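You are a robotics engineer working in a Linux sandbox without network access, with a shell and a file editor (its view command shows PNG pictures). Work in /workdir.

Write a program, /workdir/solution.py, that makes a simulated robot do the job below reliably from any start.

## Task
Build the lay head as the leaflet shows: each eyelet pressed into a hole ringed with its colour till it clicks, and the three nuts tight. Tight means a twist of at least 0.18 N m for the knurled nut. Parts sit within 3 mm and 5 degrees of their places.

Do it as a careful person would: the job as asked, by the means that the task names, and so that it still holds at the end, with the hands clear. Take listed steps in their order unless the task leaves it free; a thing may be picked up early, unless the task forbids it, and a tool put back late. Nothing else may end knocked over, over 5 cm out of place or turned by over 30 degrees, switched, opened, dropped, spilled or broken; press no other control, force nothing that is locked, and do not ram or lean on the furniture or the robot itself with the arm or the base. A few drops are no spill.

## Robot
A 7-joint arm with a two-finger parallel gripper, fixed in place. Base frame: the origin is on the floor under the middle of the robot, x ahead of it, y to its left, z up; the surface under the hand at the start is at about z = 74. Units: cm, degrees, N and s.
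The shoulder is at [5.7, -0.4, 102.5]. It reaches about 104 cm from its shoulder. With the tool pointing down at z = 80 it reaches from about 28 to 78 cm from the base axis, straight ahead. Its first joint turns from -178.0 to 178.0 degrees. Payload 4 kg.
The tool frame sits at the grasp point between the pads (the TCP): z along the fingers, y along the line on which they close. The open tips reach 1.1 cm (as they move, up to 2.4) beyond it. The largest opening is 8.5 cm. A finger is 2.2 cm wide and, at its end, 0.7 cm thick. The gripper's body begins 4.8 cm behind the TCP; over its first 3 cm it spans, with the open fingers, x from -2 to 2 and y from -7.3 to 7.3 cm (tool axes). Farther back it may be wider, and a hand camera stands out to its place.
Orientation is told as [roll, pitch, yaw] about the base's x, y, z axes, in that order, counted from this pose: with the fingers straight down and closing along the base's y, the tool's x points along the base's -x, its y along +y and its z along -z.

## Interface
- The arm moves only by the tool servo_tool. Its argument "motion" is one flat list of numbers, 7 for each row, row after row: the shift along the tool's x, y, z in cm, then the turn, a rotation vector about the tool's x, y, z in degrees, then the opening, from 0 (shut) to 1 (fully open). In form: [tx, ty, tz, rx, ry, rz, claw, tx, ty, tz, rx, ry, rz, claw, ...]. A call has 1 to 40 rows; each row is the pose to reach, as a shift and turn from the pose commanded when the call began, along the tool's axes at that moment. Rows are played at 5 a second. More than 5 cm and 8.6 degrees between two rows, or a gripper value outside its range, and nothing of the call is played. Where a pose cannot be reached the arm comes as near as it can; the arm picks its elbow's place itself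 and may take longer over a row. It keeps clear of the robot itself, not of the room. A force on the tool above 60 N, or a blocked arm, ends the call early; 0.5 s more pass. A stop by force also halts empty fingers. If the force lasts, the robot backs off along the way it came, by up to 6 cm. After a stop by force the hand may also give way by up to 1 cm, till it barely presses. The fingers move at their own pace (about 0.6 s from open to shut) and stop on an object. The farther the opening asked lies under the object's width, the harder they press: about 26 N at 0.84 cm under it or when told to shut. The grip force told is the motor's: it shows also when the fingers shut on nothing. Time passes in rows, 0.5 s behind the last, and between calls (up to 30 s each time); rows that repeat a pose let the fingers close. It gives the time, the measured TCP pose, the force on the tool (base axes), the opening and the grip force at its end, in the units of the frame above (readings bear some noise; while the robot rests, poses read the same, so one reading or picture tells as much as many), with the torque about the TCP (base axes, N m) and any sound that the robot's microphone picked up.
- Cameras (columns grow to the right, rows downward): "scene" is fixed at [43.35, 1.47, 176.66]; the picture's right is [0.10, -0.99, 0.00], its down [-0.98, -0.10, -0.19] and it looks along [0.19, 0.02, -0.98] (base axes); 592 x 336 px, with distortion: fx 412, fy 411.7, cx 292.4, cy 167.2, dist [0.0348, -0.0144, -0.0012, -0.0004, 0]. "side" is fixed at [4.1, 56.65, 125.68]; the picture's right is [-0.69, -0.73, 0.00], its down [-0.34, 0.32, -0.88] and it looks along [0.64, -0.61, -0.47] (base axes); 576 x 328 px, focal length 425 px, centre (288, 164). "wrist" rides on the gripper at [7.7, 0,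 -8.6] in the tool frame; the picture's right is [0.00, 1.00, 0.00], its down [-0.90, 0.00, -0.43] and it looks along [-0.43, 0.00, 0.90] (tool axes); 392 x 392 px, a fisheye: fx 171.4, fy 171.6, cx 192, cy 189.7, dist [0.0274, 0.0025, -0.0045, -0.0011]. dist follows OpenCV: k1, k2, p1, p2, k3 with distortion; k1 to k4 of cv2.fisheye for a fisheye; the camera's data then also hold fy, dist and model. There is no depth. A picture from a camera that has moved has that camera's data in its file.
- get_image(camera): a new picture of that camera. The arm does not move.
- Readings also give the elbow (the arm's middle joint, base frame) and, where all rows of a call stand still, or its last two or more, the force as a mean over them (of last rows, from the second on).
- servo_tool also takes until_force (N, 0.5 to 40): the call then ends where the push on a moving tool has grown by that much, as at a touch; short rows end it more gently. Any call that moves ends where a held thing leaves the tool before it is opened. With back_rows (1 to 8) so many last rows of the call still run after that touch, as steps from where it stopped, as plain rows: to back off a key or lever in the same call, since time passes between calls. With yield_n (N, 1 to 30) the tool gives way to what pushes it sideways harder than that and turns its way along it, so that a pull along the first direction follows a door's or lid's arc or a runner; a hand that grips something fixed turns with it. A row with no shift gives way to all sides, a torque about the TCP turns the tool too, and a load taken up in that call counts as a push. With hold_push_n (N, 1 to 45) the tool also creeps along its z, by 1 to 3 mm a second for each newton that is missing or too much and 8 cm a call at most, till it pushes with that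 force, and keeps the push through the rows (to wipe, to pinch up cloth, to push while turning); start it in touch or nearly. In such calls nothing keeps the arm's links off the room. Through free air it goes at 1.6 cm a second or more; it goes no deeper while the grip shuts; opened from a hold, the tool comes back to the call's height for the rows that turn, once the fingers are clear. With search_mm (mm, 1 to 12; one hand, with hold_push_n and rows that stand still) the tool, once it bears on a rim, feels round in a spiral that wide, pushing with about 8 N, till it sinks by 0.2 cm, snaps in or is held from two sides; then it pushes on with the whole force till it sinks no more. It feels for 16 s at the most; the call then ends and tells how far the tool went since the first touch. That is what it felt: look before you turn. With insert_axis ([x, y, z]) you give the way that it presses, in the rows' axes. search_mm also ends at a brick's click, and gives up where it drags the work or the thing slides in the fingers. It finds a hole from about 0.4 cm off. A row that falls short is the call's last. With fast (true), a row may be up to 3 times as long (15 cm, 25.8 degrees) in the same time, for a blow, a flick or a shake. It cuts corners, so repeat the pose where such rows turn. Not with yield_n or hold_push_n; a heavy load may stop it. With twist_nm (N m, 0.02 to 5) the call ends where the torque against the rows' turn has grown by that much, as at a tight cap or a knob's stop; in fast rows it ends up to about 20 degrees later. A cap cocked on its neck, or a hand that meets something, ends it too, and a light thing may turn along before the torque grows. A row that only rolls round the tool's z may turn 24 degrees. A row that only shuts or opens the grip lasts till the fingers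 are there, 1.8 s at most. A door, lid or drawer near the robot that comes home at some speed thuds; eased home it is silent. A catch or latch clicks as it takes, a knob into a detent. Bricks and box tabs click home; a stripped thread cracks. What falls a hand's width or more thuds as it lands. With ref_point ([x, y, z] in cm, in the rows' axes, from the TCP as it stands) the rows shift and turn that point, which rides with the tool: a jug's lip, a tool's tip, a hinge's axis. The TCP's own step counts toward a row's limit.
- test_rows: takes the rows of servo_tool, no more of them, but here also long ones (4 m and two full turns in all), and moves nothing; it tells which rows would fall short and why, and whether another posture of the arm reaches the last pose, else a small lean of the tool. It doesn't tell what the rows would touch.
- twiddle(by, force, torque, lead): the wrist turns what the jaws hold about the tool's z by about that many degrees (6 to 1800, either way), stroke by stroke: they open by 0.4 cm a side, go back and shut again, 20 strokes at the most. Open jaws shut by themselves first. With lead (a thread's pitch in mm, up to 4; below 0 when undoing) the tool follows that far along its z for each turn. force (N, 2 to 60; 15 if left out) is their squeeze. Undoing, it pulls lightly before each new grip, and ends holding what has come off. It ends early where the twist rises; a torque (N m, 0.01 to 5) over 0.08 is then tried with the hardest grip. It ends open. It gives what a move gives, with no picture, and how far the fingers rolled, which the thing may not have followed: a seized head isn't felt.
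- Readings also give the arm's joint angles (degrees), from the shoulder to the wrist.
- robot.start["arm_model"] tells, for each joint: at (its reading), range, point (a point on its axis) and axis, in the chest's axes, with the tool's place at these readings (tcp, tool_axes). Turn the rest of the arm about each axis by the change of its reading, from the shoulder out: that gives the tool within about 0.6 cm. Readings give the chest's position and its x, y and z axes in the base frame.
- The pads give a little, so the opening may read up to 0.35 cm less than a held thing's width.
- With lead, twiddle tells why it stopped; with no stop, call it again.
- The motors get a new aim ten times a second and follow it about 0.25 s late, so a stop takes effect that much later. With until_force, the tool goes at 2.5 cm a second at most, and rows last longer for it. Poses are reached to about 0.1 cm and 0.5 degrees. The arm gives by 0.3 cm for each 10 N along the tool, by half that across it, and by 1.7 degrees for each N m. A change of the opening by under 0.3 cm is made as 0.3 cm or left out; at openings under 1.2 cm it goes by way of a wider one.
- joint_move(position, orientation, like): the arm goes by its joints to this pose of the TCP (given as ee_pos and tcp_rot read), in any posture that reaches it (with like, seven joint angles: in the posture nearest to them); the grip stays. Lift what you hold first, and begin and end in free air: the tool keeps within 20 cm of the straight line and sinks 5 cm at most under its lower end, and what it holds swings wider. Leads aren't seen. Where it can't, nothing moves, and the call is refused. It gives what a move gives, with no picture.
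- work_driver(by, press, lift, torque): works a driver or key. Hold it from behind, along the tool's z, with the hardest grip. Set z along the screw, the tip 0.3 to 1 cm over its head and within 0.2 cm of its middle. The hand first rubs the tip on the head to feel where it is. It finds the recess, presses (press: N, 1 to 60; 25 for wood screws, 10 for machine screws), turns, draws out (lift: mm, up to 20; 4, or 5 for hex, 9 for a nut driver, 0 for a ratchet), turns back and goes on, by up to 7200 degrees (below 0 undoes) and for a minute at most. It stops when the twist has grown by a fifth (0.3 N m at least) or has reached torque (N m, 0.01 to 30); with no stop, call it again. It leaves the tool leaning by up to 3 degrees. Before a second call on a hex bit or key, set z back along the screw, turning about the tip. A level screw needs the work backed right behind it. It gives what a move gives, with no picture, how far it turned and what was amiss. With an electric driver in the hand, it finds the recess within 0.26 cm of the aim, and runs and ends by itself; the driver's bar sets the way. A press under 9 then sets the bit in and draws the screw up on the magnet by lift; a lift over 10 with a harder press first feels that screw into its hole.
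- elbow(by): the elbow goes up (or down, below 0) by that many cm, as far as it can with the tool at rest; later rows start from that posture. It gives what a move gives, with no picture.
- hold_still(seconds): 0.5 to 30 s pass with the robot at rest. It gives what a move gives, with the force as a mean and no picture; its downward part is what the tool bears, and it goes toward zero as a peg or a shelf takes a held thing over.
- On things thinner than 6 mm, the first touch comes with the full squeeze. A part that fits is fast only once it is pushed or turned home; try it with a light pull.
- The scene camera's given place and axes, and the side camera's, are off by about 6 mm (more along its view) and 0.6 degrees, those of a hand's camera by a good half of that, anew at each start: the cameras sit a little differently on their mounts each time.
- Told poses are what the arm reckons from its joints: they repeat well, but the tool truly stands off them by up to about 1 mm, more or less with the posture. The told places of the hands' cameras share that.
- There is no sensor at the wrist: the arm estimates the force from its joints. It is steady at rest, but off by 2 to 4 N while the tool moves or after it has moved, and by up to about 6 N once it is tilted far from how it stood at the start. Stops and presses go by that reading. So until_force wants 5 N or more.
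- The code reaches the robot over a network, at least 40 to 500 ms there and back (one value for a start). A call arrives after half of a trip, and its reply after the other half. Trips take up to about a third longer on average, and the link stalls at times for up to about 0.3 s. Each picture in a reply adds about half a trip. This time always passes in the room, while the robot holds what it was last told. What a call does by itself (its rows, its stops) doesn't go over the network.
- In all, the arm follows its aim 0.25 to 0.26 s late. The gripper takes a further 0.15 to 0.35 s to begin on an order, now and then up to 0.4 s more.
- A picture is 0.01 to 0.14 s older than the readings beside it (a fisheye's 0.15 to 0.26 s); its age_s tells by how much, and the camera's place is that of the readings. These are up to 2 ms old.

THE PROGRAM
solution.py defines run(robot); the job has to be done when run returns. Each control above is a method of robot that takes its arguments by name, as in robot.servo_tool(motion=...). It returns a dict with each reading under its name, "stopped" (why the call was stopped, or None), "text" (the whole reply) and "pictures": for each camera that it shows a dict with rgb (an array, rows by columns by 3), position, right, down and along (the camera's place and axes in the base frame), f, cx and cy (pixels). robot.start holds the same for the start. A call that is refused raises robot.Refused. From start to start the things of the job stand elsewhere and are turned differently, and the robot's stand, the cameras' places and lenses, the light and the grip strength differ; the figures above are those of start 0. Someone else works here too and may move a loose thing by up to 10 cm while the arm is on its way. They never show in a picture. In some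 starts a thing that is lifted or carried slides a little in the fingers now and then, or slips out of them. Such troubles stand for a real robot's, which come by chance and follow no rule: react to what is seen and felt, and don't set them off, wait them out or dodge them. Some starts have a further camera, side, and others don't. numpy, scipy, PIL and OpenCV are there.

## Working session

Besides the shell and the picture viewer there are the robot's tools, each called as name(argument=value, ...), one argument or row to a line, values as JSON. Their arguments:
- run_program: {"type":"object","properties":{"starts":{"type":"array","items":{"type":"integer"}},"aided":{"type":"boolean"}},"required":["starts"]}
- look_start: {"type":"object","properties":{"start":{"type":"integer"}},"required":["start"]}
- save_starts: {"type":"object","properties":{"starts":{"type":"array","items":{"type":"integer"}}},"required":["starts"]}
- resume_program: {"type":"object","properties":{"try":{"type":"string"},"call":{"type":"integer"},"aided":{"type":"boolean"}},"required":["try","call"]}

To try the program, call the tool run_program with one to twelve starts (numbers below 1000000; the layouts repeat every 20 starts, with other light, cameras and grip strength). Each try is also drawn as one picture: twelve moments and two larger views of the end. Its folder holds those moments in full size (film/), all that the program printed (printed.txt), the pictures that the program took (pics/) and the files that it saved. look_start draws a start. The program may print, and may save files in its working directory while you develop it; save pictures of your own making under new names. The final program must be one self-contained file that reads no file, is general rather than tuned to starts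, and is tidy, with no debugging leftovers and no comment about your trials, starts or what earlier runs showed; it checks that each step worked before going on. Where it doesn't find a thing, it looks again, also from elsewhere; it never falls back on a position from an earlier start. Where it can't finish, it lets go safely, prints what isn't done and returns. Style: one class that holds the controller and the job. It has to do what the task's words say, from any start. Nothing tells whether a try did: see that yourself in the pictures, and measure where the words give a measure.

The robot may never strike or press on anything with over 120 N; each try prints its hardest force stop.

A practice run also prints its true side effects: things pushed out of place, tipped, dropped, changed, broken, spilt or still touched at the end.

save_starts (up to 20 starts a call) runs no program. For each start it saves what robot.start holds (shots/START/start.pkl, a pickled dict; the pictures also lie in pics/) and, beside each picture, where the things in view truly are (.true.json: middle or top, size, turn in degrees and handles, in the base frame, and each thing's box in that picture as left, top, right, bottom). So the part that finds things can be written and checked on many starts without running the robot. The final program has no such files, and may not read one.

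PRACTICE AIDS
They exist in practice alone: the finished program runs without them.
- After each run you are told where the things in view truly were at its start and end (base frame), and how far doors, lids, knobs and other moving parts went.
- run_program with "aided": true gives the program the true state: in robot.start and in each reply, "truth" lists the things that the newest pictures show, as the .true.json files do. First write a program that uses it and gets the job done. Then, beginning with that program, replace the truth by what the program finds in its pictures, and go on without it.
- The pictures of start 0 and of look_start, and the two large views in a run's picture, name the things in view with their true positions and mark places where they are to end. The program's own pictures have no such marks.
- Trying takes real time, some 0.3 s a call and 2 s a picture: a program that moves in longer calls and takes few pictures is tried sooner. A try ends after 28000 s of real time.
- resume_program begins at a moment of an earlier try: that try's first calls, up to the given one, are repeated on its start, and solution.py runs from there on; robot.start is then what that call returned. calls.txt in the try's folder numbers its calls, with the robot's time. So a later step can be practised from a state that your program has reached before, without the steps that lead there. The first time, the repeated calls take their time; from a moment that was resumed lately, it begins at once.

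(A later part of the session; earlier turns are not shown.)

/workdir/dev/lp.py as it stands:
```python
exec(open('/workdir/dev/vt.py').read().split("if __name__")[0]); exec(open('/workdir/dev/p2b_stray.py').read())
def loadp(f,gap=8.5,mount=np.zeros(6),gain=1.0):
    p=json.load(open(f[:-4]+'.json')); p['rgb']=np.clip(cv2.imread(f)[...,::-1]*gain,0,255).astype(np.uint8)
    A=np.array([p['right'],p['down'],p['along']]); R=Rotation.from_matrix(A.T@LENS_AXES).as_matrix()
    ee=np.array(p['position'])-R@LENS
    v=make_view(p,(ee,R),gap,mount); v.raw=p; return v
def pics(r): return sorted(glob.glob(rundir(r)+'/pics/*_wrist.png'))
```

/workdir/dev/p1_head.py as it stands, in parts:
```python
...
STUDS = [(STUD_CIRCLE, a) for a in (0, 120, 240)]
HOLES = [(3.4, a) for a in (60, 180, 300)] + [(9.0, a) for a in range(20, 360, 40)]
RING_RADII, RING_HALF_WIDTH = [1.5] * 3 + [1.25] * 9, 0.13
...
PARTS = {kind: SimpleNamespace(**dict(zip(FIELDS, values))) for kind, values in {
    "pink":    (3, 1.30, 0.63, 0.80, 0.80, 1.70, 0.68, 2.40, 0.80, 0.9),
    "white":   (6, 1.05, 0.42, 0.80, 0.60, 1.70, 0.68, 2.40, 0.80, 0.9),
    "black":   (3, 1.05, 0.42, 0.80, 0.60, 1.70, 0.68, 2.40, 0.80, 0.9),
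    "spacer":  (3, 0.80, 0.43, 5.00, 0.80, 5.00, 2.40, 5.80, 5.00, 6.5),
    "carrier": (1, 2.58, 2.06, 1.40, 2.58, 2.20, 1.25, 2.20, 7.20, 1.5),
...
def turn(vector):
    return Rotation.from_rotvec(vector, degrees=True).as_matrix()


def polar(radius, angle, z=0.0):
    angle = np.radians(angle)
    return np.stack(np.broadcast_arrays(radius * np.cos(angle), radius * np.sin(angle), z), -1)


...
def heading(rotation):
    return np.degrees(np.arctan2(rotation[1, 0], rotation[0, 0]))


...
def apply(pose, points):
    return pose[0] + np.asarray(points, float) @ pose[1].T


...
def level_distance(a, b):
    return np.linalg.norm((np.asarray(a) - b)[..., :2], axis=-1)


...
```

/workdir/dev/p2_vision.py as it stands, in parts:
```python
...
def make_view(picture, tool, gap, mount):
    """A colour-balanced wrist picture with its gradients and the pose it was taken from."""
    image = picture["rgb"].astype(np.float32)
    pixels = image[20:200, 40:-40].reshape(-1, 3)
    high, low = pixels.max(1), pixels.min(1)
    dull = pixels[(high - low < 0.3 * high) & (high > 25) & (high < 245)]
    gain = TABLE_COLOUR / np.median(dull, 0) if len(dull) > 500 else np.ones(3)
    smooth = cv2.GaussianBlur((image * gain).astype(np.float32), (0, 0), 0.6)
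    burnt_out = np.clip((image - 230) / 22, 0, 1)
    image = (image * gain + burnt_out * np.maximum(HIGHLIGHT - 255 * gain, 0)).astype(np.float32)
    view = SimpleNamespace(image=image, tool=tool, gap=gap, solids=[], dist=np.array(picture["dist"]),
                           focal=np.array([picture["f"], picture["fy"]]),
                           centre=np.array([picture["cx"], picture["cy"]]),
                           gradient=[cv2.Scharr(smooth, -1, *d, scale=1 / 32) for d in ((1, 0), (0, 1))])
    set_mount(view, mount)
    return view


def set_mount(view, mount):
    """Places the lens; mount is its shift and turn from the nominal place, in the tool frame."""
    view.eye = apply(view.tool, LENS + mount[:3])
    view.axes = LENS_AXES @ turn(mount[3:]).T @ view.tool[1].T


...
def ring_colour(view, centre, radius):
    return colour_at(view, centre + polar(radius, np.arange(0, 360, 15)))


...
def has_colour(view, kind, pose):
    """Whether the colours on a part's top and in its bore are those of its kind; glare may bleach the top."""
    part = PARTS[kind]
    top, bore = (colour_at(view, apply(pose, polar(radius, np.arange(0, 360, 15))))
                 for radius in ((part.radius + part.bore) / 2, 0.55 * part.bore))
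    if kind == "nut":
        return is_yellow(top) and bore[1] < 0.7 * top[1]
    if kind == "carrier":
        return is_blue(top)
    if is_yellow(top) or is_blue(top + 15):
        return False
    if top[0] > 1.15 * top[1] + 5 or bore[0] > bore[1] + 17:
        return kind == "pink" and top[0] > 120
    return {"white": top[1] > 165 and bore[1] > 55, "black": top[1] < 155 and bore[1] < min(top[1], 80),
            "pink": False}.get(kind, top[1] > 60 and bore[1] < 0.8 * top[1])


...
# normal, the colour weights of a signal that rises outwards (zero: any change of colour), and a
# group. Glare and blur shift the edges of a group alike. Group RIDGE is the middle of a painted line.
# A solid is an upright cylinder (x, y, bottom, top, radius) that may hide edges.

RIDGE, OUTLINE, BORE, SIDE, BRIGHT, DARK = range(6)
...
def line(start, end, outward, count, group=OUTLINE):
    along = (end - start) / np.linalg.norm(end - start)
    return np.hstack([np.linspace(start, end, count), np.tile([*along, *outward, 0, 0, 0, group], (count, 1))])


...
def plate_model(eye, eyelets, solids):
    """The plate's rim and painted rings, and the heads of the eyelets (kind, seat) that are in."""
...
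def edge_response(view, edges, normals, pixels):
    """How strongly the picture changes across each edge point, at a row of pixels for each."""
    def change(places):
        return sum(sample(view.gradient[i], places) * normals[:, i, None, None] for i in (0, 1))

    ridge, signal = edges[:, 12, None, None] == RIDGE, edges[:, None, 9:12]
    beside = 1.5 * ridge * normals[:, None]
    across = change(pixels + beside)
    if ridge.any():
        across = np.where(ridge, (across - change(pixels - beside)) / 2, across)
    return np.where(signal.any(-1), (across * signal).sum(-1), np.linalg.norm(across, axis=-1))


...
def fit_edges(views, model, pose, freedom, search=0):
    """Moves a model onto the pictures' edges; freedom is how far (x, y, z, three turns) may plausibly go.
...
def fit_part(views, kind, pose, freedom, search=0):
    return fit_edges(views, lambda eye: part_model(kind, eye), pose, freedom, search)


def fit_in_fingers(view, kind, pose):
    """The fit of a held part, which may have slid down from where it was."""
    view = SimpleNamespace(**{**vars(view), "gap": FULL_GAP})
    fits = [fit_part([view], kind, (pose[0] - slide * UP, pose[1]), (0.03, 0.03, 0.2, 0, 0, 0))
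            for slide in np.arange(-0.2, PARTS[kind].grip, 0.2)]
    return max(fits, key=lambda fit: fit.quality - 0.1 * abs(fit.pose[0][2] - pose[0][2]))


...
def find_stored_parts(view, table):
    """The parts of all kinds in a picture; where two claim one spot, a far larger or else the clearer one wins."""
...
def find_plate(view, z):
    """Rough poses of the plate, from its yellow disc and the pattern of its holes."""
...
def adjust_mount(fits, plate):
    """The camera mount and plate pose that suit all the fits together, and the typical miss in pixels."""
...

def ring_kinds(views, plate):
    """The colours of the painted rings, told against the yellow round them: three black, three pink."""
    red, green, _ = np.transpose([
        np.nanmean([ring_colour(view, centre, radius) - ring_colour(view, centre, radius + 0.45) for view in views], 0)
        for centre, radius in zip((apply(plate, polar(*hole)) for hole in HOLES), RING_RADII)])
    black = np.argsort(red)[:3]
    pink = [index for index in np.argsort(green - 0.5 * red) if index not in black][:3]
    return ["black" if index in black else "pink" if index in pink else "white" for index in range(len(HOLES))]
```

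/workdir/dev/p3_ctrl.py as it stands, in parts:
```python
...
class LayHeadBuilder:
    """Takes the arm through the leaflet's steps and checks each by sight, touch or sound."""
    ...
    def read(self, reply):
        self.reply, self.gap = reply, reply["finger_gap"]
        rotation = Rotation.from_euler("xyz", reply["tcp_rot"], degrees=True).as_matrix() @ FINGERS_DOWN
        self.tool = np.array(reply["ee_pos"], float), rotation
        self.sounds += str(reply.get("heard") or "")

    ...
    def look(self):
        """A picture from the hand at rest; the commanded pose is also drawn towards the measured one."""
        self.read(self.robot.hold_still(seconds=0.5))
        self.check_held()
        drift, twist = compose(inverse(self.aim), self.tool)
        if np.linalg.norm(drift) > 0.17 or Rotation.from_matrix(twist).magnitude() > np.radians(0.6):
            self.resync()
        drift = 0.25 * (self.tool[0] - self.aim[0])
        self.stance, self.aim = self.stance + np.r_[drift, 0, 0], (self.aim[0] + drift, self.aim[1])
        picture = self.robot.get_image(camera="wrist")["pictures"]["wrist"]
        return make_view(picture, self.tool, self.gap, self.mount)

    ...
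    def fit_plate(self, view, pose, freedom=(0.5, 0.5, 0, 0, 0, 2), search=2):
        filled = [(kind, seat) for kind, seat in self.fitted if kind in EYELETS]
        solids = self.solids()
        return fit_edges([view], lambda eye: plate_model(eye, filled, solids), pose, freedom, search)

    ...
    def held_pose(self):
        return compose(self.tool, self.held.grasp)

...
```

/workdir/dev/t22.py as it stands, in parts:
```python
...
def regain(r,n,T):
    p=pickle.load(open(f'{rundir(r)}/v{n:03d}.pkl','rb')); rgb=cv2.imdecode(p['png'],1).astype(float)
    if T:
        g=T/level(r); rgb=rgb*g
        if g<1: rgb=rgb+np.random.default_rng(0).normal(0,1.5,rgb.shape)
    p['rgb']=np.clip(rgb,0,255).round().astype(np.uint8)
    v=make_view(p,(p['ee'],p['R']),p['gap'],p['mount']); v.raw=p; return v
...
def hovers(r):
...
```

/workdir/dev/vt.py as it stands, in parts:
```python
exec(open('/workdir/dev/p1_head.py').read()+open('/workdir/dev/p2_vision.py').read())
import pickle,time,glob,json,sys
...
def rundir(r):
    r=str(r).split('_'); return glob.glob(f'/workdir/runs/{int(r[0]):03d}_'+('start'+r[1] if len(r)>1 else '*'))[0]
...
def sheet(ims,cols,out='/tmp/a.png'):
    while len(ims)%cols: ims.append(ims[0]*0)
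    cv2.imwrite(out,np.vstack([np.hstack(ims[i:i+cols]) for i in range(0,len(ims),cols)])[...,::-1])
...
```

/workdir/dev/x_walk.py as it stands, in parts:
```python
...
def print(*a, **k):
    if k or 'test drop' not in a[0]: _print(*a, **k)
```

```bash
cd /workdir; python3 - <<'E'
p='/workdir/dev/p2_vision.py'; s=open(p).read()
s=s.replace("burnt_out = np.clip((image - 230) / 22, 0, 1)","burnt_out = np.clip((image - 243) / 9, 0, 1)")
s=s.replace("if top[0] > 1.15 * top[1] + 5 or bore[0] > bore[1] + 17:","if top[0] > 1.15 * top[1] + 5 > 165 or bore[1] < min(bore[0] - 17, 115):")
old=s[s.index('def ring_kinds'):]
new='''def ring_kinds(views, plate):
    """The colours of the painted rings: the wide ones are pink, and of the others the three darkest are black."""
    shades = [np.nanmean([ring_colour(view, centre, radius) - ring_colour(view, centre, radius + 0.45)
                          for view in views])
              for centre, radius in zip((apply(plate, polar(*hole)) for hole in HOLES), RING_RADII)]
    black = np.argsort(shades)[:PARTS["black"].count]
    return ["pink" if radius == max(RING_RADII) else "black" if index in black else "white"
            for index, radius in enumerate(RING_RADII)]
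'''
print(repr(old[-200:]))
s=s.replace(old,new+old[old.rindex('(len(HOLES))]\n')+len('(len(HOLES))]\n'):])
open(p,'w').write(s)
E
python3 dev/t22.py | cut -c1-200 | grep -v "ok 1.00"
cat > dev/t23.py <<'E'
exec(open('/workdir/dev/t22.py').read().split("if __name__=='__main__':\n  D")[0])
# calibration and ring colours at other exposures
def calib(views,plate):
    for v in views: set_mount(v,np.zeros(6))
    sol=[(*polar(*s)[:2],0,6.5,0.6) for s in STUDS]
    for freedom, search in (((1, 1, 0.5, 1, 1, 2), 9), ((0.1, 0.1, 0.1, 0.2, 0.2, 0.3), 0)):
        fits=[fit_edges([v],lambda eye: plate_model(eye,[],sol),plate,freedom,search) for v in views]
        q=min(f.quality for f in fits)
        mount,plate,err=adjust_mount(fits,plate)
    sh=[np.nanmean([ring_colour(view, centre, radius) - ring_colour(view, centre, radius + 0.45) for view in views]) for centre, radius in zip((apply(plate, polar(*hole)) for hole in HOLES), RING_RADII)]
    return q,err,mount,plate,''.join(k[0] for k in ring_kinds(views,plate)),np.sort(sh)[2:4]
for r in sys.argv[1:]:
    for T in (0,55,160,190,215):
        views=[regain(r,n,T) for n in range(2,8)]
        v=regain(r,1,T); sol=[(*polar(*s)[:2],0,6.5,0.6) for s in STUDS]
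        d=max([fit_edges([v],lambda eye: plate_model(eye,[],sol),p,(1,1,.5,1,1,4),3).quality for p in find_plate(v,76.2)]+[0])
        q,err,m,p,k,sh=calib(views,views[0].raw['plate'])
        print(r,T,f'detect {d:.2f} q {q:.2f} err {err:.3f}',m,p[0],f'{heading(p[1]):.2f}',k,sh)
E
time python3 dev/t23.py 28_100 28_106 28_117
```

```text
'    pink = [index for index in np.argsort(green - 0.5 * red) if index not in black][:3]\n    return ["black" if index in black else "pink" if index in pink else "white" for index in range(len(HOLES))]\n'
28_100 105.0; 28_101 109.0; 28_102 129.0; 28_103 104.0; 28_104 126.0; 28_105 120.0; 28_106 134.0; 28_107 136.0; 28_117 106.0; 28_118 102.0; 
('black', 215) 30 ok 0.73 top [ 79.  98. 114. 196. 206.] bore [ 6.  6. 12. 17. 22.] R/B [0.99 1.07 1.83] boreR-G [-3.  0.  3.]
('carrier', 215) 10 ok 0.80 top [106. 108. 113. 201. 205.] bore [45. 46. 51. 54. 55.] R/B [0.33 0.38 0.41] boreR-G [-14. -11.  -6.]
('die', 190) 10 ok 0.90 top [151. 200. 205. 205. 205.] bore [32. 34. 43. 51. 52.] R/B [1.   1.   1.36] boreR-G [-0.  2.  3.]
('nut', 215) 31 ok 0.87 top [205. 205. 205. 205. 205.] bore [ 14.  16.  19.  33. 113.] R/B [1.   2.11 3.25] boreR-G [ 9. 15. 31.]
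('white', 190) 60 ok 0.90 top [205. 205. 205. 205. 205.] bore [ 71.  85.  99. 122. 205.] R/B [1. 1. 1.] boreR-G [-0.  7. 51.]
('white', 215) 60 ok 0.92 top [205. 205. 205. 205. 205.] bore [ 70.  84.  99. 185. 205.] R/B [1. 1. 1.] boreR-G [-17.   7.  73.]
28_100 0 detect 1.00 q 0.98 err 0.095 [-0.22  0.13 -0.19 -0.1  -0.4   0.03] [63.36  4.58 76.21] -16.67 pppwbwwbwwbw [-72.99  13.52]
28_100 55 detect 1.00 q 0.97 err 0.101 [-0.22  0.13 -0.19 -0.1  -0.4   0.03] [63.36  4.58 76.21] -16.67 pppwbwwbwwbw [-72.77  13.64]
28_100 160 detect 0.89 q 0.80 err 0.102 [-0.23  0.13 -0.17 -0.11 -0.38  0.02] [63.36  4.58 76.21] -16.65 pppwbwwbwwbw [-63.63  17.52]
28_100 190 detect 0.82 q 0.80 err 0.128 [-0.24  0.13 -0.16 -0.12 -0.37  0.03] [63.36  4.57 76.21] -16.64 pppwbwwbwwbw [-45.56  26.23]
28_100 215 detect 0.82 q 0.71 err 0.183 [-0.28  0.11 -0.14 -0.17 -0.28  0.07] [63.36  4.57 76.21] -16.64 pppwbwwbwwbw [-27.62  36.96]
28_106 0 detect 0.99 q 0.96 err 0.083 [-0.08 -0.14  0.24 -0.26  0.1   0.12] [62.45  5.66 76.25] 3.40 pppwbwwbwwbw [-68.63  11.05]
28_106 55 detect 0.98 q 0.96 err 0.098 [-0.07 -0.14  0.24 -0.26  0.09  0.11] [62.45  5.66 76.25] 3.41 pppwbwwbwwbw [-67.62  11.54]
28_106 160 detect 0.83 q 0.80 err 0.095 [-0.08 -0.13  0.24 -0.25  0.12  0.12] [62.45  5.66 76.25] 3.39 pppwbwwbwwbw [-65.21  12.6 ]
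28_106 190 detect 0.81 q 0.79 err 0.124 [-0.11 -0.14  0.25 -0.27  0.18  0.2 ] [62.45  5.66 76.25] 3.31 pppwbwwbwwbw [-57.75  18.49]
28_106 215 detect 0.93 q 0.78 err 0.137 [-0.1  -0.11  0.26 -0.2   0.15  0.17] [62.45  5.66 76.25] 3.33 pppwbwwbwwbw [-46.3   26.07]
28_117 0 detect 1.00 q 0.97 err 0.102 [-0.19  0.33 -0.14 -0.19 -0.14  0.13] [67.55  6.61 76.17] 10.12 pppwbwwbwwbw [-74.74  12.7 ]
28_117 55 detect 1.00 q 0.98 err 0.106 [-0.19  0.33 -0.14 -0.18 -0.13  0.14] [67.55  6.61 76.17] 10.11 pppwbwwbwwbw [-74.37  12.6 ]
28_117 160 detect 0.87 q 0.80 err 0.113 [-0.2   0.32 -0.12 -0.21 -0.11  0.13] [67.56  6.61 76.17] 10.13 pppwbwwbwwbw [-49.97  17.14]
28_117 190 detect 0.81 q 0.74 err 0.140 [-0.22  0.33 -0.1  -0.2  -0.07  0.14] [67.55  6.61 76.17] 10.13 pppwbwwbwwbw [-32.44  23.2 ]
28_117 215 detect 0.81 q 0.62 err 0.263 [-0.22  0.39 -0.08 -0.12 -0.04  0.04] [67.52  6.62 76.17] 10.18 pppwbwwbwwbw [-20.93  34.43]
real	0m29.481s
user	0m27.607s
sys	0m1.079s
```

```bash
cd /workdir; cat > dev/t24.py <<'E'
exec(open('/workdir/dev/t22.py').read().split("if __name__=='__main__':\n  D")[0]); exec(open('/workdir/dev/p3_ctrl.py').read())
def builder(v):
    b=LayHeadBuilder.__new__(LayHeadBuilder); raw=v.raw
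    b.plate,b.fitted,b.table,b.tool=raw['plate'],raw['fitted'],raw['table'],v.tool
    b.held=raw['held'] and SimpleNamespace(**raw['held']); return b
TS=(160,190,215)
R={}
for r in sys.argv[2:]:
    N=len(glob.glob(rundir(r)+'/v*.pkl'))
    if 'p' in sys.argv[1]:
      for n in range(13,N):
        v=regain(r,n,0); b=builder(v)
        if not b.held or level_distance(v.tool[0],b.plate[0])>12: continue
        f0=b.fit_plate(v,b.plate); kind=b.held.kind
        if f0.quality<0.7: continue
        h0=fit_in_fingers(v,kind,b.held_pose())
        for T in TS:
            w=regain(r,n,T); f=b.fit_plate(w,b.plate); h=fit_in_fingers(w,kind,b.held_pose())
            P=polar(9,[0,120,240]); dz=lambda h:(h.pose[0][2]-b.held_pose()[0][2])*(h.quality>0.65)
            R.setdefault(('plate',kind,T),[]).append([f0.quality,f.quality,level_distance(apply(f.pose,P),apply(f0.pose,P)).max(),abs(dz(h)-dz(h0))])
    if 'h' in sys.argv[1]:
      for n,kind,pose in hovers(r):
        turns=(0,0,2*(kind=='carrier'))
        f0=fit_part([regain(r,n+1,0)],kind,pose,(0.3,0.3,0,*turns),search=2)
        for T in TS:
            v,w=regain(r,n,T),regain(r,n+1,T)
            items=[i for i in find_stored_parts(v,v.raw['table']) if level_distance(i.pose[0],pose[0])<0.8]
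            f=fit_part([w],kind,pose,(0.3,0.3,0,*turns),search=2)
            both=fit_part([v,w],kind,pose,(0.5,0.5,0.5,*turns),search=3)
            R.setdefault(('part',kind,T),[]).append([any(i.kind==kind for i in items),f.quality,level_distance(f.pose[0],f0.pose[0]),abs(both.pose[0][2]-pose[0][2])])
            if any(i.kind!=kind for i in items): print('WRONG',r,n,T,kind,[i.kind for i in items])
for k,a in sorted(R.items()):
    a=np.array(a,float); print(k,len(a),'a %.2f'%a[:,0].mean(),'q',np.percentile(a[:,1],[0,10,50]),'shift',np.percentile(a[:,2],[50,100]).round(3),'dz',np.percentile(a[:,3],[50,100]))
E
(time python3 dev/t24.py p 28_100 28_106 28_117 > /tmp/o1.txt 2>&1 &  time python3 dev/t24.py h 28_100 28_106 28_117 > /tmp/o2.txt 2>&1; wait) 2>&1 | grep real; cat /tmp/o1.txt /tmp/o2.txt
```

```text
real	1m6.630s
real	3m14.344s
('plate', 'black', 160) 18 a 0.98 q [0.86 0.88 0.96] shift [0.01 0.03] dz [0.   0.03]
('plate', 'black', 190) 18 a 0.98 q [0.81 0.82 0.95] shift [0.02 0.04] dz [0.01 0.04]
('plate', 'black', 215) 18 a 0.98 q [0.56 0.79 0.89] shift [0.02 0.31] dz [0.01 0.04]
('plate', 'carrier', 160) 6 a 0.98 q [0.93 0.94 0.99] shift [0.01 0.01] dz [0.   0.01]
('plate', 'carrier', 190) 6 a 0.98 q [0.93 0.94 0.99] shift [0.01 0.01] dz [0.02 0.03]
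('plate', 'carrier', 215) 6 a 0.98 q [0.94 0.94 0.98] shift [0.01 0.01] dz [0.01 0.06]
('plate', 'die', 160) 6 a 0.99 q [0.97 0.98 1.  ] shift [0.01 0.01] dz [0.01 0.07]
('plate', 'die', 190) 6 a 0.99 q [0.89 0.89 0.94] shift [0.01 0.01] dz [0.02 0.09]
('plate', 'die', 215) 6 a 0.99 q [0.63 0.74 0.88] shift [0.01 0.37] dz [0.03 0.09]
('plate', 'nut', 160) 18 a 0.99 q [0.95 0.98 0.99] shift [0.01 0.02] dz [0.01 0.02]
('plate', 'nut', 190) 18 a 0.99 q [0.94 0.95 0.98] shift [0.01 0.03] dz [0.01 0.03]
('plate', 'nut', 215) 18 a 0.99 q [0.56 0.89 0.94] shift [0.02 0.38] dz [0.01 0.03]
('plate', 'pink', 160) 18 a 1.00 q [0.76 0.78 0.88] shift [0.01 0.01] dz [0.01 0.05]
('plate', 'pink', 190) 18 a 1.00 q [0.63 0.76 0.81] shift [0.01 0.1 ] dz [0.02 0.11]
('plate', 'pink', 215) 18 a 1.00 q [0.59 0.61 0.74] shift [0.1  0.36] dz [0.02 0.09]
('plate', 'spacer', 160) 18 a 0.99 q [0.92 0.96 0.97] shift [0.01 0.03] dz [0.   0.02]
('plate', 'spacer', 190) 18 a 0.99 q [0.93 0.94 0.96] shift [0.02 0.04] dz [0.01 0.02]
('plate', 'spacer', 215) 18 a 0.99 q [0.9  0.92 0.95] shift [0.03 0.04] dz [0.01 0.03]
('plate', 'white', 160) 36 a 0.98 q [0.77 0.82 0.91] shift [0.01 0.04] dz [0.01 0.06]
('plate', 'white', 190) 36 a 0.98 q [0.69 0.78 0.82] shift [0.01 0.07] dz [0.01 0.06]
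('plate', 'white', 215) 36 a 0.98 q [0.51 0.63 0.81] shift [0.03 0.44] dz [0.01 0.06]
('part', 'black', 160) 9 a 1.00 q [0.92 0.94 0.96] shift [0. 0.] dz [0.06 0.16]
('part', 'black', 190) 9 a 1.00 q [0.92 0.94 0.96] shift [0.   0.01] dz [0.04 0.13]
('part', 'black', 215) 9 a 0.44 q [0.95 0.95 0.96] shift [0.01 0.03] dz [0.07 0.14]
('part', 'carrier', 160) 3 a 1.00 q [0.96 0.96 0.96] shift [0. 0.] dz [0.   0.03]
('part', 'carrier', 190) 3 a 1.00 q [0.96 0.96 0.96] shift [0.01 0.01] dz [0.02 0.04]
('part', 'carrier', 215) 3 a 0.67 q [0.95 0.95 0.96] shift [0.03 0.03] dz [0.06 0.06]
('part', 'die', 160) 3 a 1.00 q [0.91 0.91 0.92] shift [0.   0.01] dz [0.13 0.25]
('part', 'die', 190) 3 a 1.00 q [0.87 0.87 0.89] shift [0.   0.01] dz [0.1  0.24]
('part', 'die', 215) 3 a 0.33 q [0.81 0.82 0.85] shift [0.01 0.01] dz [0.1 0.2]
('part', 'nut', 160) 9 a 1.00 q [0.93 0.93 0.95] shift [0.01 0.01] dz [0.04 0.13]
('part', 'nut', 190) 9 a 1.00 q [0.93 0.93 0.96] shift [0.01 0.01] dz [0.03 0.14]
('part', 'nut', 215) 9 a 1.00 q [0.93 0.93 0.97] shift [0.01 0.02] dz [0.03 0.14]
('part', 'pink', 160) 9 a 1.00 q [0.91 0.91 0.94] shift [0.   0.01] dz [0.1  0.16]
('part', 'pink', 190) 9 a 1.00 q [0.92 0.93 0.97] shift [0.01 0.01] dz [0.07 0.14]
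('part', 'pink', 215) 9 a 1.00 q [0.94 0.96 0.99] shift [0.01 0.01] dz [0.06 0.11]
('part', 'spacer', 160) 9 a 1.00 q [0.82 0.83 0.86] shift [0.   0.01] dz [0.05 0.17]
('part', 'spacer', 190) 9 a 1.00 q [0.81 0.82 0.87] shift [0.   0.01] dz [0.04 0.18]
('part', 'spacer', 215) 9 a 1.00 q [0.78 0.79 0.86] shift [0.01 0.01] dz [0.06 0.22]
('part', 'white', 160) 18 a 1.00 q [0.89 0.92 0.96] shift [0.   0.01] dz [0.06 0.17]
('part', 'white', 190) 18 a 1.00 q [0.87 0.87 0.9 ] shift [0.01 0.01] dz [0.04 0.13]
('part', 'white', 215) 18 a 0.89 q [0.83 0.85 0.87] shift [0.01 0.01] dz [0.04 0.15]
```

```bash
cd /workdir; python3 - <<'E'
p='/workdir/dev/p2_vision.py'; s=open(p).read()
old="""    return np.where(signal.any(-1), (across * signal).sum(-1), np.linalg.norm(across, axis=-1))
"""
new="""    response = np.where(signal.any(-1), (across * signal).sum(-1), np.linalg.norm(across, axis=-1))
    return np.where(ridge[..., 0], np.maximum(response, across[..., 0]), response)
"""
assert old in s
s=s.replace(old,new)
s=s.replace("""# group. Glare and blur shift the edges of a group alike. Group RIDGE is the middle of a painted line.
""","""# group. Glare and blur shift the edges of a group alike. Group RIDGE is the middle of a painted line,
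# at which either the signal or the red dips.
""")
open(p,'w').write(s)
E
(python3 dev/t23.py 28_100 28_106 28_117 > /tmp/o2.txt 2>&1 & python3 dev/t24.py p 28_100 28_106 28_117 > /tmp/o1.txt 2>&1; wait); cat /tmp/o2.txt; grep -v " 160" /tmp/o1.txt
```

```text
28_100 0 detect 1.00 q 1.00 err 0.093 [-0.22  0.13 -0.19 -0.1  -0.39  0.03] [63.36  4.58 76.21] -16.67 pppwbwwbwwbw [-73.33  13.55]
28_100 55 detect 1.00 q 1.00 err 0.099 [-0.22  0.13 -0.19 -0.1  -0.4   0.02] [63.36  4.58 76.21] -16.66 pppwbwwbwwbw [-73.13  13.66]
28_100 160 detect 1.00 q 0.93 err 0.109 [-0.23  0.13 -0.17 -0.12 -0.38  0.02] [63.36  4.58 76.21] -16.66 pppwbwwbwwbw [-63.65  17.54]
28_100 190 detect 0.91 q 0.84 err 0.128 [-0.23  0.12 -0.16 -0.12 -0.39  0.02] [63.36  4.57 76.21] -16.65 pppwbwwbwwbw [-45.75  26.21]
28_100 215 detect 0.83 q 0.72 err 0.179 [-0.27  0.1  -0.15 -0.18 -0.3   0.07] [63.36  4.57 76.21] -16.64 pppwbwwbwwbw [-27.62  36.92]
28_106 0 detect 1.00 q 1.00 err 0.084 [-0.08 -0.14  0.24 -0.26  0.1   0.11] [62.45  5.66 76.25] 3.40 pppwbwwbwwbw [-68.88  11.05]
28_106 55 detect 1.00 q 1.00 err 0.094 [-0.08 -0.14  0.24 -0.26  0.1   0.11] [62.45  5.66 76.25] 3.41 pppwbwwbwwbw [-67.87  11.52]
28_106 160 detect 1.00 q 0.96 err 0.094 [-0.08 -0.13  0.25 -0.24  0.11  0.12] [62.45  5.66 76.25] 3.39 pppwbwwbwwbw [-65.61  12.6 ]
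28_106 190 detect 0.86 q 0.78 err 0.122 [-0.08 -0.13  0.26 -0.24  0.11  0.11] [62.45  5.66 76.25] 3.40 pppwbwwbwwbw [-58.6   18.45]
28_106 215 detect 0.93 q 0.82 err 0.138 [-0.1  -0.11  0.26 -0.21  0.14  0.17] [62.45  5.66 76.25] 3.33 pppwbwwbwwbw [-46.27  26.06]
28_117 0 detect 1.00 q 1.00 err 0.104 [-0.19  0.33 -0.14 -0.19 -0.14  0.13] [67.55  6.61 76.17] 10.12 pppwbwwbwwbw [-74.89  12.67]
28_117 55 detect 1.00 q 1.00 err 0.106 [-0.19  0.33 -0.14 -0.19 -0.14  0.14] [67.55  6.61 76.17] 10.12 pppwbwwbwwbw [-74.49  12.66]
28_117 160 detect 0.97 q 0.85 err 0.114 [-0.2   0.32 -0.12 -0.21 -0.12  0.13] [67.56  6.61 76.17] 10.13 pppwbwwbwwbw [-49.9   17.14]
28_117 190 detect 0.86 q 0.75 err 0.139 [-0.21  0.32 -0.1  -0.2  -0.08  0.13] [67.55  6.61 76.17] 10.13 pppwbwwbwwbw [-32.49  23.19]
28_117 215 detect 0.81 q 0.62 err 0.263 [-0.22  0.39 -0.08 -0.12 -0.04  0.04] [67.52  6.62 76.17] 10.18 pppwbwwbwwbw [-20.93  34.43]
('plate', 'black', 190) 18 a 0.99 q [0.82 0.86 0.94] shift [0.02 0.05] dz [0.01 0.04]
('plate', 'black', 215) 18 a 0.99 q [0.56 0.79 0.91] shift [0.02 0.31] dz [0.01 0.04]
('plate', 'carrier', 190) 6 a 0.98 q [0.93 0.94 0.99] shift [0.01 0.01] dz [0.02 0.03]
('plate', 'carrier', 215) 6 a 0.98 q [0.94 0.94 0.98] shift [0.01 0.01] dz [0.01 0.06]
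('plate', 'die', 190) 6 a 0.99 q [0.89 0.89 0.94] shift [0.01 0.01] dz [0.02 0.09]
('plate', 'die', 215) 6 a 0.99 q [0.63 0.74 0.88] shift [0.01 0.37] dz [0.03 0.09]
('plate', 'nut', 190) 18 a 0.99 q [0.94 0.95 0.98] shift [0.01 0.03] dz [0.01 0.03]
('plate', 'nut', 215) 18 a 0.99 q [0.56 0.89 0.94] shift [0.02 0.38] dz [0.01 0.03]
('plate', 'pink', 190) 18 a 1.00 q [0.77 0.79 0.88] shift [0.01 0.06] dz [0.02 0.11]
('plate', 'pink', 215) 18 a 1.00 q [0.59 0.63 0.8 ] shift [0.06 0.28] dz [0.02 0.09]
('plate', 'spacer', 190) 18 a 0.99 q [0.93 0.94 0.96] shift [0.02 0.04] dz [0.01 0.02]
('plate', 'spacer', 215) 18 a 0.99 q [0.9  0.92 0.95] shift [0.03 0.04] dz [0.01 0.03]
('plate', 'white', 190) 36 a 0.99 q [0.79 0.85 0.94] shift [0.01 0.07] dz [0.01 0.06]
('plate', 'white', 215) 36 a 0.99 q [0.51 0.76 0.87] shift [0.03 0.44] dz [0.01 0.06]
```

```bash
cd /workdir; cat > dev/t25.py <<'E'
exec(open('/workdir/dev/lp.py').read())
F=pics('35_200')
views=[loadp(f) for f in F[3:9]]
plate=(np.array([63.4,4.6,76.2]),turn([0,0,-16.7])); sol=[(*polar(*s)[:2],0,6.5,0.6) for s in STUDS]
for freedom, search in (((1, 1, 0.5, 1, 1, 2), 9), ((0.1, 0.1, 0.1, 0.2, 0.2, 0.3), 0)):
    fits=[fit_edges([v],lambda eye: plate_model(eye,[],sol),plate,freedom,search) for v in views]
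    mount,plate,err=adjust_mount(fits,plate)
print([round(f.quality,2) for f in fits],err,mount,plate[0],heading(plate[1]),''.join(k[0] for k in ring_kinds(views,plate)))
for f in F[9:15]+F[18:19]+F[22:23]:
    v=loadp(f,mount=mount)
    print(f[-13:],v.eye,[(i.kind,*i.pose[0][:2].round(1).tolist()) for i in find_stored_parts(v,74) if level_distance(i.pose[0],plate[0])>12])
E
python3 dev/t25.py
```

```text
[np.float64(0.92), np.float64(0.83), np.float64(0.84), np.float64(0.78), np.float64(0.82), np.float64(0.89)] 0.09538845926581924 [-0.26  0.07 -0.64 -0.32 -0.22 -0.3 ] [63.36  4.47 76.2 ] -16.6859034714459 pppwbwwbwwbw
039_wrist.png [ 48.85 -31.11  99.55] [('spacer', 62.0, -26.6), ('spacer', 62.0, -20.1), ('spacer', 62.0, -13.6), ('carrier', 73.1, -20.1), ('die', 59.4, -32.6)]
043_wrist.png [ 56.29 -16.38  99.53] [('spacer', 62.0, -13.6), ('spacer', 62.0, -20.1), ('spacer', 62.0, -26.6), ('carrier', 73.1, -20.2), ('nut', 57.6, -20.7), ('nut', 55.5, -15.4), ('nut', 57.1, -25.1), ('die', 59.5, -32.6)]
046_wrist.png [58.77  0.05 99.5 ] [('pink', 58.5, 23.9), ('white', 64.1, 23.9), ('black', 69.7, 23.9), ('spacer', 62.0, -13.6), ('spacer', 62.0, -20.0), ('carrier', 73.0, -20.2), ('nut', 55.5, -15.4), ('nut', 57.6, -20.7)]
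050_wrist.png [56.12 16.29 99.51] [('pink', 58.5, 23.9), ('pink', 58.5, 34.6), ('pink', 64.1, 40.0), ('white', 58.5, 29.2), ('white', 64.1, 23.8), ('white', 58.5, 40.0), ('white', 64.1, 34.6), ('white', 69.7, 29.2), ('black', 64.1, 29.2), ('black', 69.7, 23.8), ('black', 69.7, 40.0)]
054_wrist.png [48.57 30.95 99.52] [('pink', 58.5, 23.9), ('pink', 58.5, 34.7), ('pink', 64.1, 40.0), ('white', 58.5, 29.3), ('white', 58.5, 40.1), ('white', 69.7, 29.3), ('black', 64.1, 29.3), ('black', 69.7, 23.9), ('black', 69.7, 40.0)]
057_wrist.png [51.67 20.69 96.79] [('pink', 58.5, 23.9), ('pink', 58.5, 34.6), ('white', 58.5, 29.3), ('white', 64.1, 23.8), ('white', 58.5, 40.0), ('white', 69.7, 29.2), ('black', 64.1, 29.2)]
089_wrist.png [52.3  30.26 96.68] [('pink', 58.5, 34.7), ('pink', 64.1, 40.0), ('white', 58.5, 29.3), ('white', 58.5, 40.0), ('white', 64.1, 23.9), ('white', 64.1, 34.6), ('black', 64.1, 29.3), ('black', 69.6, 23.9), ('black', 69.7, 40.0)]
126_wrist.png [57.89 35.74 96.75] [('pink', 64.1, 40.1), ('white', 64.1, 34.7), ('white', 58.5, 40.1), ('white', 58.5, 29.3), ('white', 69.7, 34.7), ('white', 64.1, 23.9), ('black', 64.1, 29.3), ('black', 69.6, 23.9), ('black', 69.6, 40.0)]
```

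```bash
cd /workdir; for s in 201 204 205 206; do echo == $s; python3 - <<E
import re
L=[l.split() for l in open('runs/035_start$s/calls.txt')]
L=[l for l in L if l[0].isdigit()]
print(' '.join(f"{l[0]}:{l[1]}" for a,l in zip(L,L[1:]) if float(l[1])-float(a[1])>14 and l[3]!='twiddle'))
print('twiddles',[l[0] for l in L if l[3]=='twiddle'], 'joint',[l[0] for l in L if l[3]=='joint_move'])
E
ls runs/035_start$s/pics | wc -l;  ls runs/035_start$s/pics | grep png | tail -42 | cut -c1-4 | tr -d '\n'; echo; done
```

```text
== 201
478:798.0
twiddles ['527', '528', '529', '559', '560', '561', '646', '647', '648'] joint ['1', '612']
220
464_468_476_480_488_492_499_504_512_516_521_524_528_531_536_543_547_556_560_568_572_592_597_604_608_627_631_638_642_651_655_674_677_680_683_687_694_698_717_721_728_732_
== 204
887:1853.2
twiddles ['571', '572', '573', '603', '604', '605', '944', '945', '946'] joint ['1', '527', '910']
420
851_854_857_860_863_866_869_872_875_878_881_884_887_890_893_896_899_903_906_909_912_915_918_921_924_927_930_933_936_939_942_945_948_951_955_958_961_979_982_985_988_992_
== 205
481:944.6
twiddles ['528', '529', '530', '561', '562', '563', '593', '594', '595'] joint ['1']
212
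430_434_442_446_454_457_461_465_472_476_485_489_496_500_509_513_518_521_524_527_531_534_537_541_549_553_561_565_572_576_596_600_608_612_632_636_643_648_667_671_678_682_
== 206

twiddles ['498', '499', '500', '530', '531', '532', '537', '542', '547', '596', '597', '598', '599'] joint ['1']
202
391_401_405_413_417_434_438_445_449_458_462_469_474_482_486_493_498_506_510_517_521_530_534_541_545_566_570_577_581_619_623_628_632_635_638_642_649_653_674_678_686_690_
```

```bash
cd /workdir; cat > dev/t26.py <<'E'
exec(open('/workdir/dev/lp.py').read())
def table(r):
    L=[l.split() for l in open(rundir(r)+'/calls.txt')]; L=[l for l in L if l[0].isdigit() and l[3]=='get_image']
    return [(int(l[0]),float(l[1]),f) for l,f in zip(L,pics(r)[1:])]
if __name__=='__main__':
    ims=[]
    for a in sys.argv[2:]:
        r,c0,c1=a.split(':')
        for c,t,f in table(r):
            if int(c0)<=c<=int(c1):
                v=loadp(f); im=cv2.imread(f)[20:290,60:330,::-1].copy()
                cv2.putText(im,f'{r[3:]} #{c} {v.tool[0].round(1)}',(3,12),0,0.4,(255,255,255),1); ims.append(im)
    sheet(ims,int(sys.argv[1]))
E
python3 dev/t26.py 6 35_201:466:495 35_205:466:495 35_206:488:600
```

```text
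(no output)
```

View /tmp/a.png

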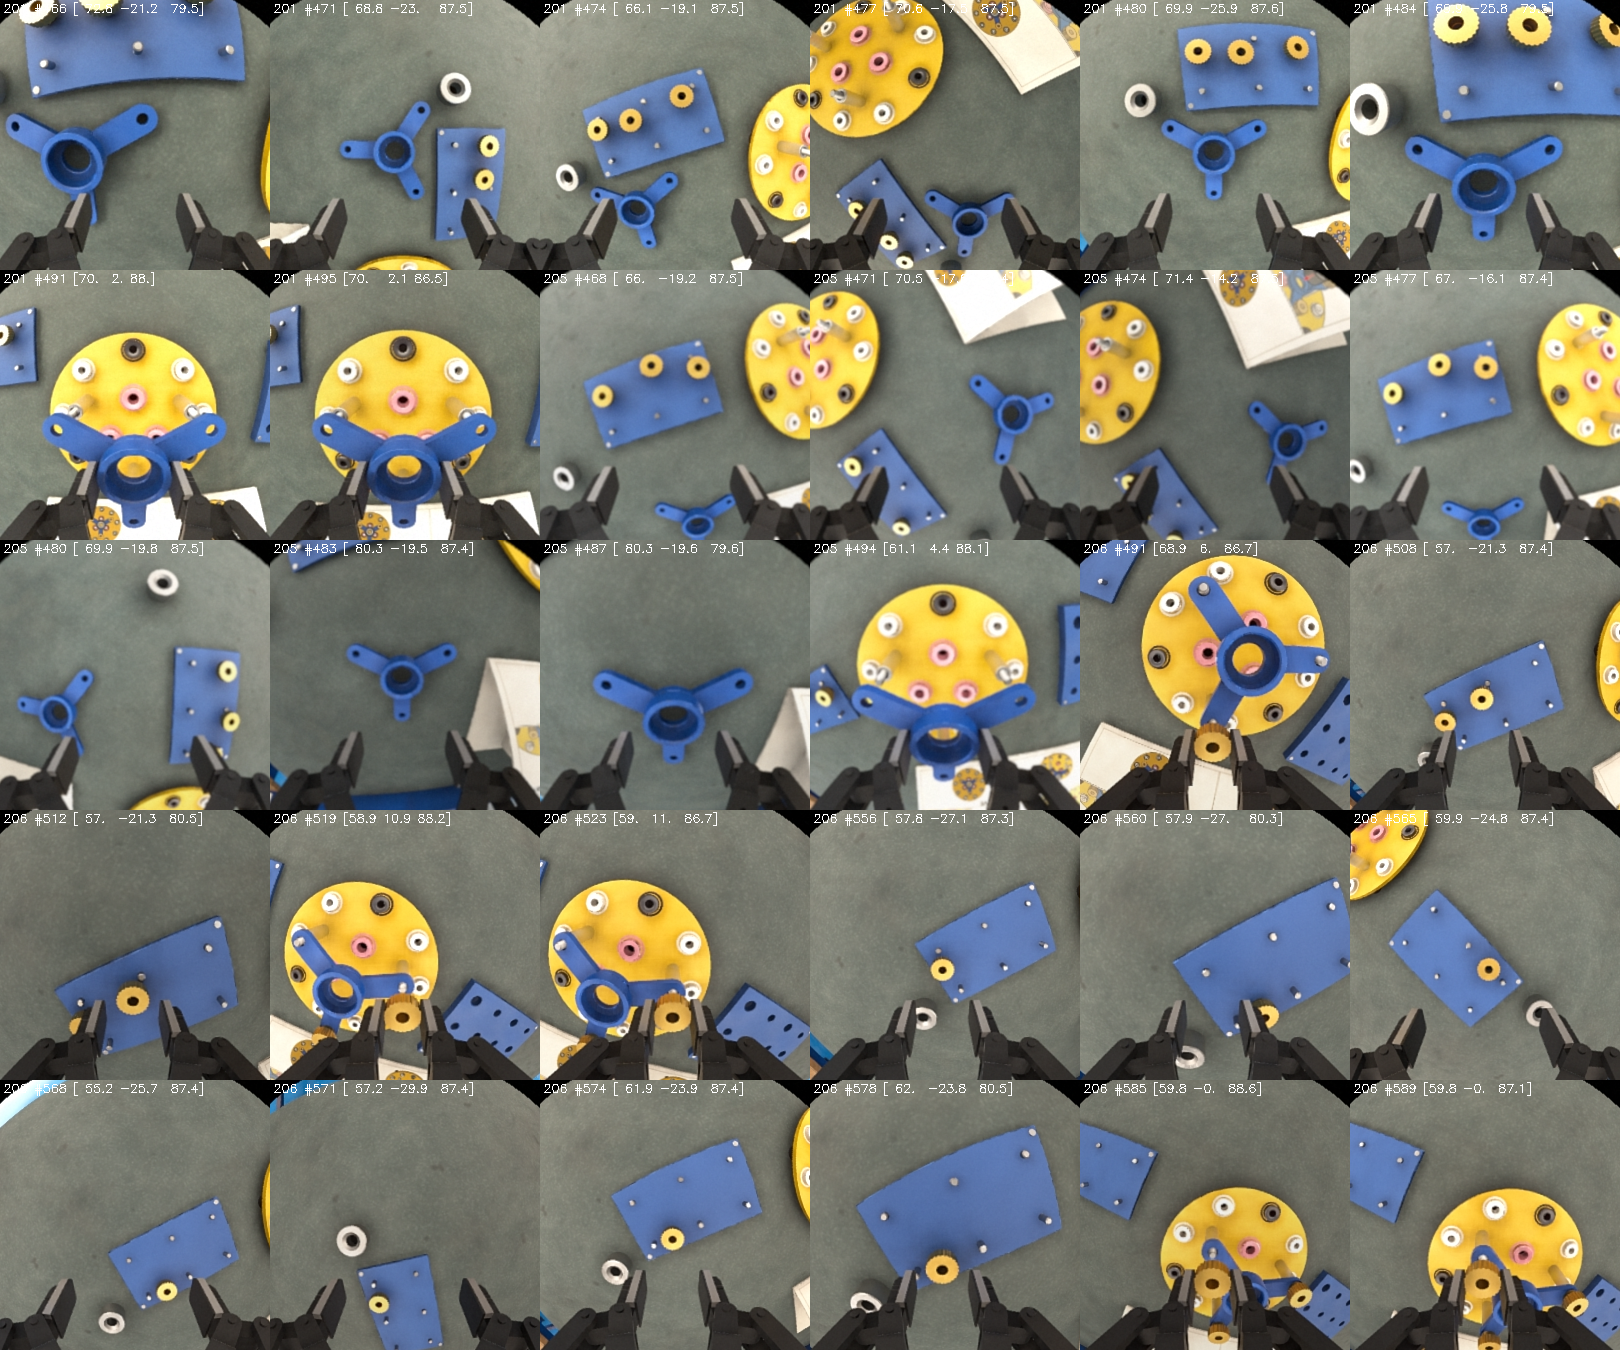

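```bash
cd /workdir; awk '$1>=494 && $1<=556 || $1>=590 && $1<=608 {printf "%s:%s:%s ", $1,$2,substr($4,1,5)}' runs/035_start206/calls.txt; echo; echo; awk '$1>=566 && $1<=660 {printf "%s:%s:%s ", $1,$2,substr($4,1,5)}' runs/035_start201/calls.txt; echo; grep -h "twidd" runs/028_start106/short.log | cut -c1-420; python3 dev/t26.py 6 35_201:568:645 35_206:608:640
```

```text
494:937.7:servo 495:938.8:servo 496:943.5:servo 497:945.0:servo 498:1005.0:twidd 499:1077.2:twidd 500:1151.8:twidd 501:1153.9:servo 502:1156.0:servo 503:1160.2:servo 504:1161.8:servo 505:1163.3:servo 506:1166.1:servo 507:1167.5:hold_ 508:1168.0:get_i 509:1170.1:servo 510:1172.7:servo 511:1174.1:hold_ 512:1174.5:get_i 513:1176.0:servo 514:1177.9:servo 515:1180.0:servo 516:1181.9:servo 517:1186.1:servo 518:1187.5:hold_ 519:1188.0:get_i 520:1189.3:servo 521:1190.8:servo 522:1192.2:hold_ 523:1192.7:get_i 524:1194.2:servo 525:1196.8:servo 526:1197.9:servo 527:1202.6:servo 528:1204.2:servo 529:1205.5:servo 530:1265.1:twidd 531:1337.5:twidd 532:1406.6:twidd 533:1411.8:servo 534:1414.3:servo 535:1419.1:servo 536:1423.0:servo 537:1482.5:twidd 538:1485.3:servo 539:1487.6:servo 540:1491.5:servo 541:1495.9:servo 542:1569.4:twidd 543:1571.2:servo 544:1573.4:servo 545:1578.1:servo 546:1582.8:servo 547:1616.1:twidd 548:1617.8:servo 549:1620.0:servo 550:1624.7:servo 551:1626.7:servo 552:1628.2:servo 553:1629.8:servo 554:1633.4:servo 555:1634.9:hold_ 556:1635.3:get_i 590:1702.3:servo 591:1704.7:servo 592:1705.8:servo 593:1710.5:servo 594:1712.1:servo 595:1713.2:servo 596:1773.6:twidd 597:1846.4:twidd 598:1908.9:twidd 599:1973.9:twidd 600:1975.3:servo 601:1977.4:servo 602:1982.2:servo 603:1984.7:servo 604:1986.2:servo 605:1987.8:servo 606:1990.8:servo 607:1992.3:hold_ 608:1992.7:get_i 

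566:1250.9:servo 567:1253.7:servo 568:1254.8:hold_ 569:1254.8:get_i 570:1256.6:servo 571:1258.9:servo 572:1259.9:hold_ 573:1260.0:get_i 574:1260.9:servo 575:1262.6:servo 576:1264.6:servo 577:1266.1:servo 578:1269.5:servo 579:1270.6:hold_ 580:1270.7:get_i 581:1271.7:servo 582:1272.7:servo 583:1273.8:hold_ 584:1273.8:get_i 585:1274.9:servo 586:1276.9:servo 587:1277.7:servo 588:1282.1:servo 589:1283.2:servo 590:1284.2:servo 591:1288.6:servo 592:1289.7:hold_ 593:1289.7:get_i 594:1290.7:servo 595:1291.6:servo 596:1292.7:hold_ 597:1292.8:get_i 598:1293.7:servo 599:1295.5:servo 600:1296.3:servo 601:1300.7:servo 602:1301.8:servo 603:1302.8:servo 604:1306.4:servo 605:1307.4:servo 606:1311.5:servo 607:1314.6:servo 608:1316.2:servo 609:1317.3:servo 610:1318.9:servo 611:1319.9:servo 612:1322.1:joint 613:1325.9:servo 614:1327.0:hold_ 615:1327.1:get_i 616:1330.9:servo 617:1332.0:hold_ 618:1332.0:get_i 619:1335.9:servo 620:1336.9:hold_ 621:1337.0:get_i 622:1347.7:servo 623:1348.8:hold_ 624:1348.8:get_i 625:1350.1:servo 626:1352.3:servo 627:1353.4:hold_ 628:1353.5:get_i 629:1354.3:servo 630:1355.9:servo 631:1357.7:servo 632:1359.2:servo 633:1362.2:servo 634:1363.3:hold_ 635:1363.4:get_i 636:1364.3:servo 637:1365.3:servo 638:1366.3:hold_ 639:1366.4:get_i 640:1367.4:servo 641:1369.1:servo 642:1369.9:servo 643:1370.7:servo 644:1375.0:servo 645:1376.2:servo 646:1435.5:twidd 647:1494.7:twidd 648:1545.6:twidd 649:1546.6:servo 650:1548.3:servo 651:1552.2:servo 652:1553.8:servo 653:1555.0:servo 654:1558.1:servo 655:1559.2:hold_ 656:1559.3:get_i 657:1561.0:servo 658:1564.0:servo 659:1565.1:hold_ 660:1565.1:get_i 
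   #501 twidd 814.7 [68.75  5.94 85.75] [0.5, 0.2, -140.9] e  F [-0.27, 1.49, 1.63] Mz -0.09 g 4.09 0.1 q [  -5   55  -26   58 -157  -71 -159] {'by': 1800, 'force': 15, 'torque': 0.3, 'lead': 1.25}  {'fingers rolled': 770.0, 'strokes': 5}
   #502 twidd 887.3 [68.78  5.95 85.29] [-0.2, 0.1, -141.6] e  F [-0.66, 1.83, 1.3] Mz -0.02 g 4.09 0.0 q [  -5   56  -25   57 -159  -71 -158] {'by': 1800, 'force': 15, 'torque': 0.3, 'lead': 1.25}  {'fingers rolled': 900.0, 'strokes': 6}
   #503 twidd 925.8 [68.77  5.93 85.23] [0.1, 0.2, 9.4] e  F [-0.14, 0.81, 0.91] Mz 0.0 g 4.09 0.1 q [ -14   63  -53   56 -133  -79  -20] {'by': 1800, 'force': 15, 'torque': 0.3, 'lead': 1.25} the twist at the wrist rose to the torque asked for {'fingers rolled': 245.0, 'strokes': 4}
   #533 twidd 1027.0 [58.85 10.92 85.82] [-0.6, 0.2, -140.5] e  F [-0.9, 1.67, 0.79] Mz -0.05 g 4.09 0.1 q [   4   42  -13   82 -170  -57 -160] {'by': 1800, 'force': 15, 'torque': 0.3, 'lead': 1.25}  {'fingers rolled': 770.0, 'strokes': 5}
   #534 twidd 1086.5 [58.93 11.01 85.57] [0.0, 0.4, -140.9] e  F [-1.26, 1.49, 1.13] Mz -0.05 g 4.09 0.2 q [   5   42  -12   82 -170  -56 -160] {'by': 1800, 'force': 15, 'torque': 0.3, 'lead': 1.25}  {'fingers rolled': 720.0, 'strokes': 5}
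   #535 twidd 1149.9 [58.85 10.96 85.32] [0.3, -0.2, 7.1] e  F [-0.46, 2.33, 1.34] Mz 0.02 g 4.09 0.0 q [ -12   50  -44   82 -144  -63  -31] {'by': 1800, 'force': 15, 'torque': 0.3, 'lead': 1.25}  {'fingers rolled': 505.0, 'strokes': 6}
   #536 twidd 1163.8 [58.85 10.99 85.3 ] [0.1, -0.2, -30.4] e  F [-0.76, 2.35, 0.27] Mz -0.11 g 4.0 0.1 q [  -7   47  -35   82 -151  -60  -64] {'by': 1800, 'force': 15, 'torque': 0.3, 'lead': 1.25} the twist at the wrist rose to the torque asked for {'fingers rolled': 36.0, 'strokes': 2}
   #541 twidd 1232.6 [58.84 10.97 85.27] [0.0, -0.1, 29.3] e  F [-0.27, 2.29, 0.45] Mz -0.11 g 4.09 0.1 q [ -14   52  -51   82 -138  -66  -13] {'by': 1800, 'force': 15, 'torque': 0.3, 'lead': 1.25} the twist at the wrist rose to the torque asked for {'fingers rolled': 262.0, 'strokes': 7}
   #546 twidd 1323.8 [58.91 10.99 84.96] [0.1, 0.5, -2.1] e  F [-1.3, 2.61, 0.59] Mz 0.01 g 4.03 0.0 q [ -12   51  -45   81 -143  -64  -41] {'by': 1800, 'force': 15, 'torque': 0.3, 'lead': 1.25} the twist at the wrist rose to the torque asked for {'fingers rolled': 463.0, 'strokes': 9}
   #576 twidd 1424.4 [59.46 -0.09 85.73] [0.0, 0.3, -149.7] e  F [-1.76, 1.54, 1.93] Mz -0.06 g 4.12 0.1 q [  -6   41  -10   84 -172  -56 -156] {'by': 1800, 'force': 15, 'torque': 0.3, 'lead': 1.25}  {'fingers rolled': 780.0, 'strokes': 5}
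   #577 twidd 1496.6 [59.36 -0.11 85.47] [0.3, 0.2, -149.8] e  F [-0.22, 2.2, 2.13] Mz 0.02 g 4.12 0.0 q [  -6   41  -10   84 -172  -55 -156] {'by': 1800, 'force': 15, 'torque': 0.3, 'lead': 1.25}  {'fingers rolled': 900.0, 'strokes': 6}
   #578 twidd 1534.7 [59.47 -0.09 85.39] [-0.1, -0.3, -8.3] e  F [-1.39, 2.21, 1.83] Mz -0.08 g 4.09 0.0 q [ -24   49  -45   83 -143  -63  -36] {'by': 1800, 'force': 15, 'torque': 0.3, 'lead': 1.25} the twist at the wrist rose to the torque asked for {'fingers rolled': 270.0, 'strokes': 4}
```

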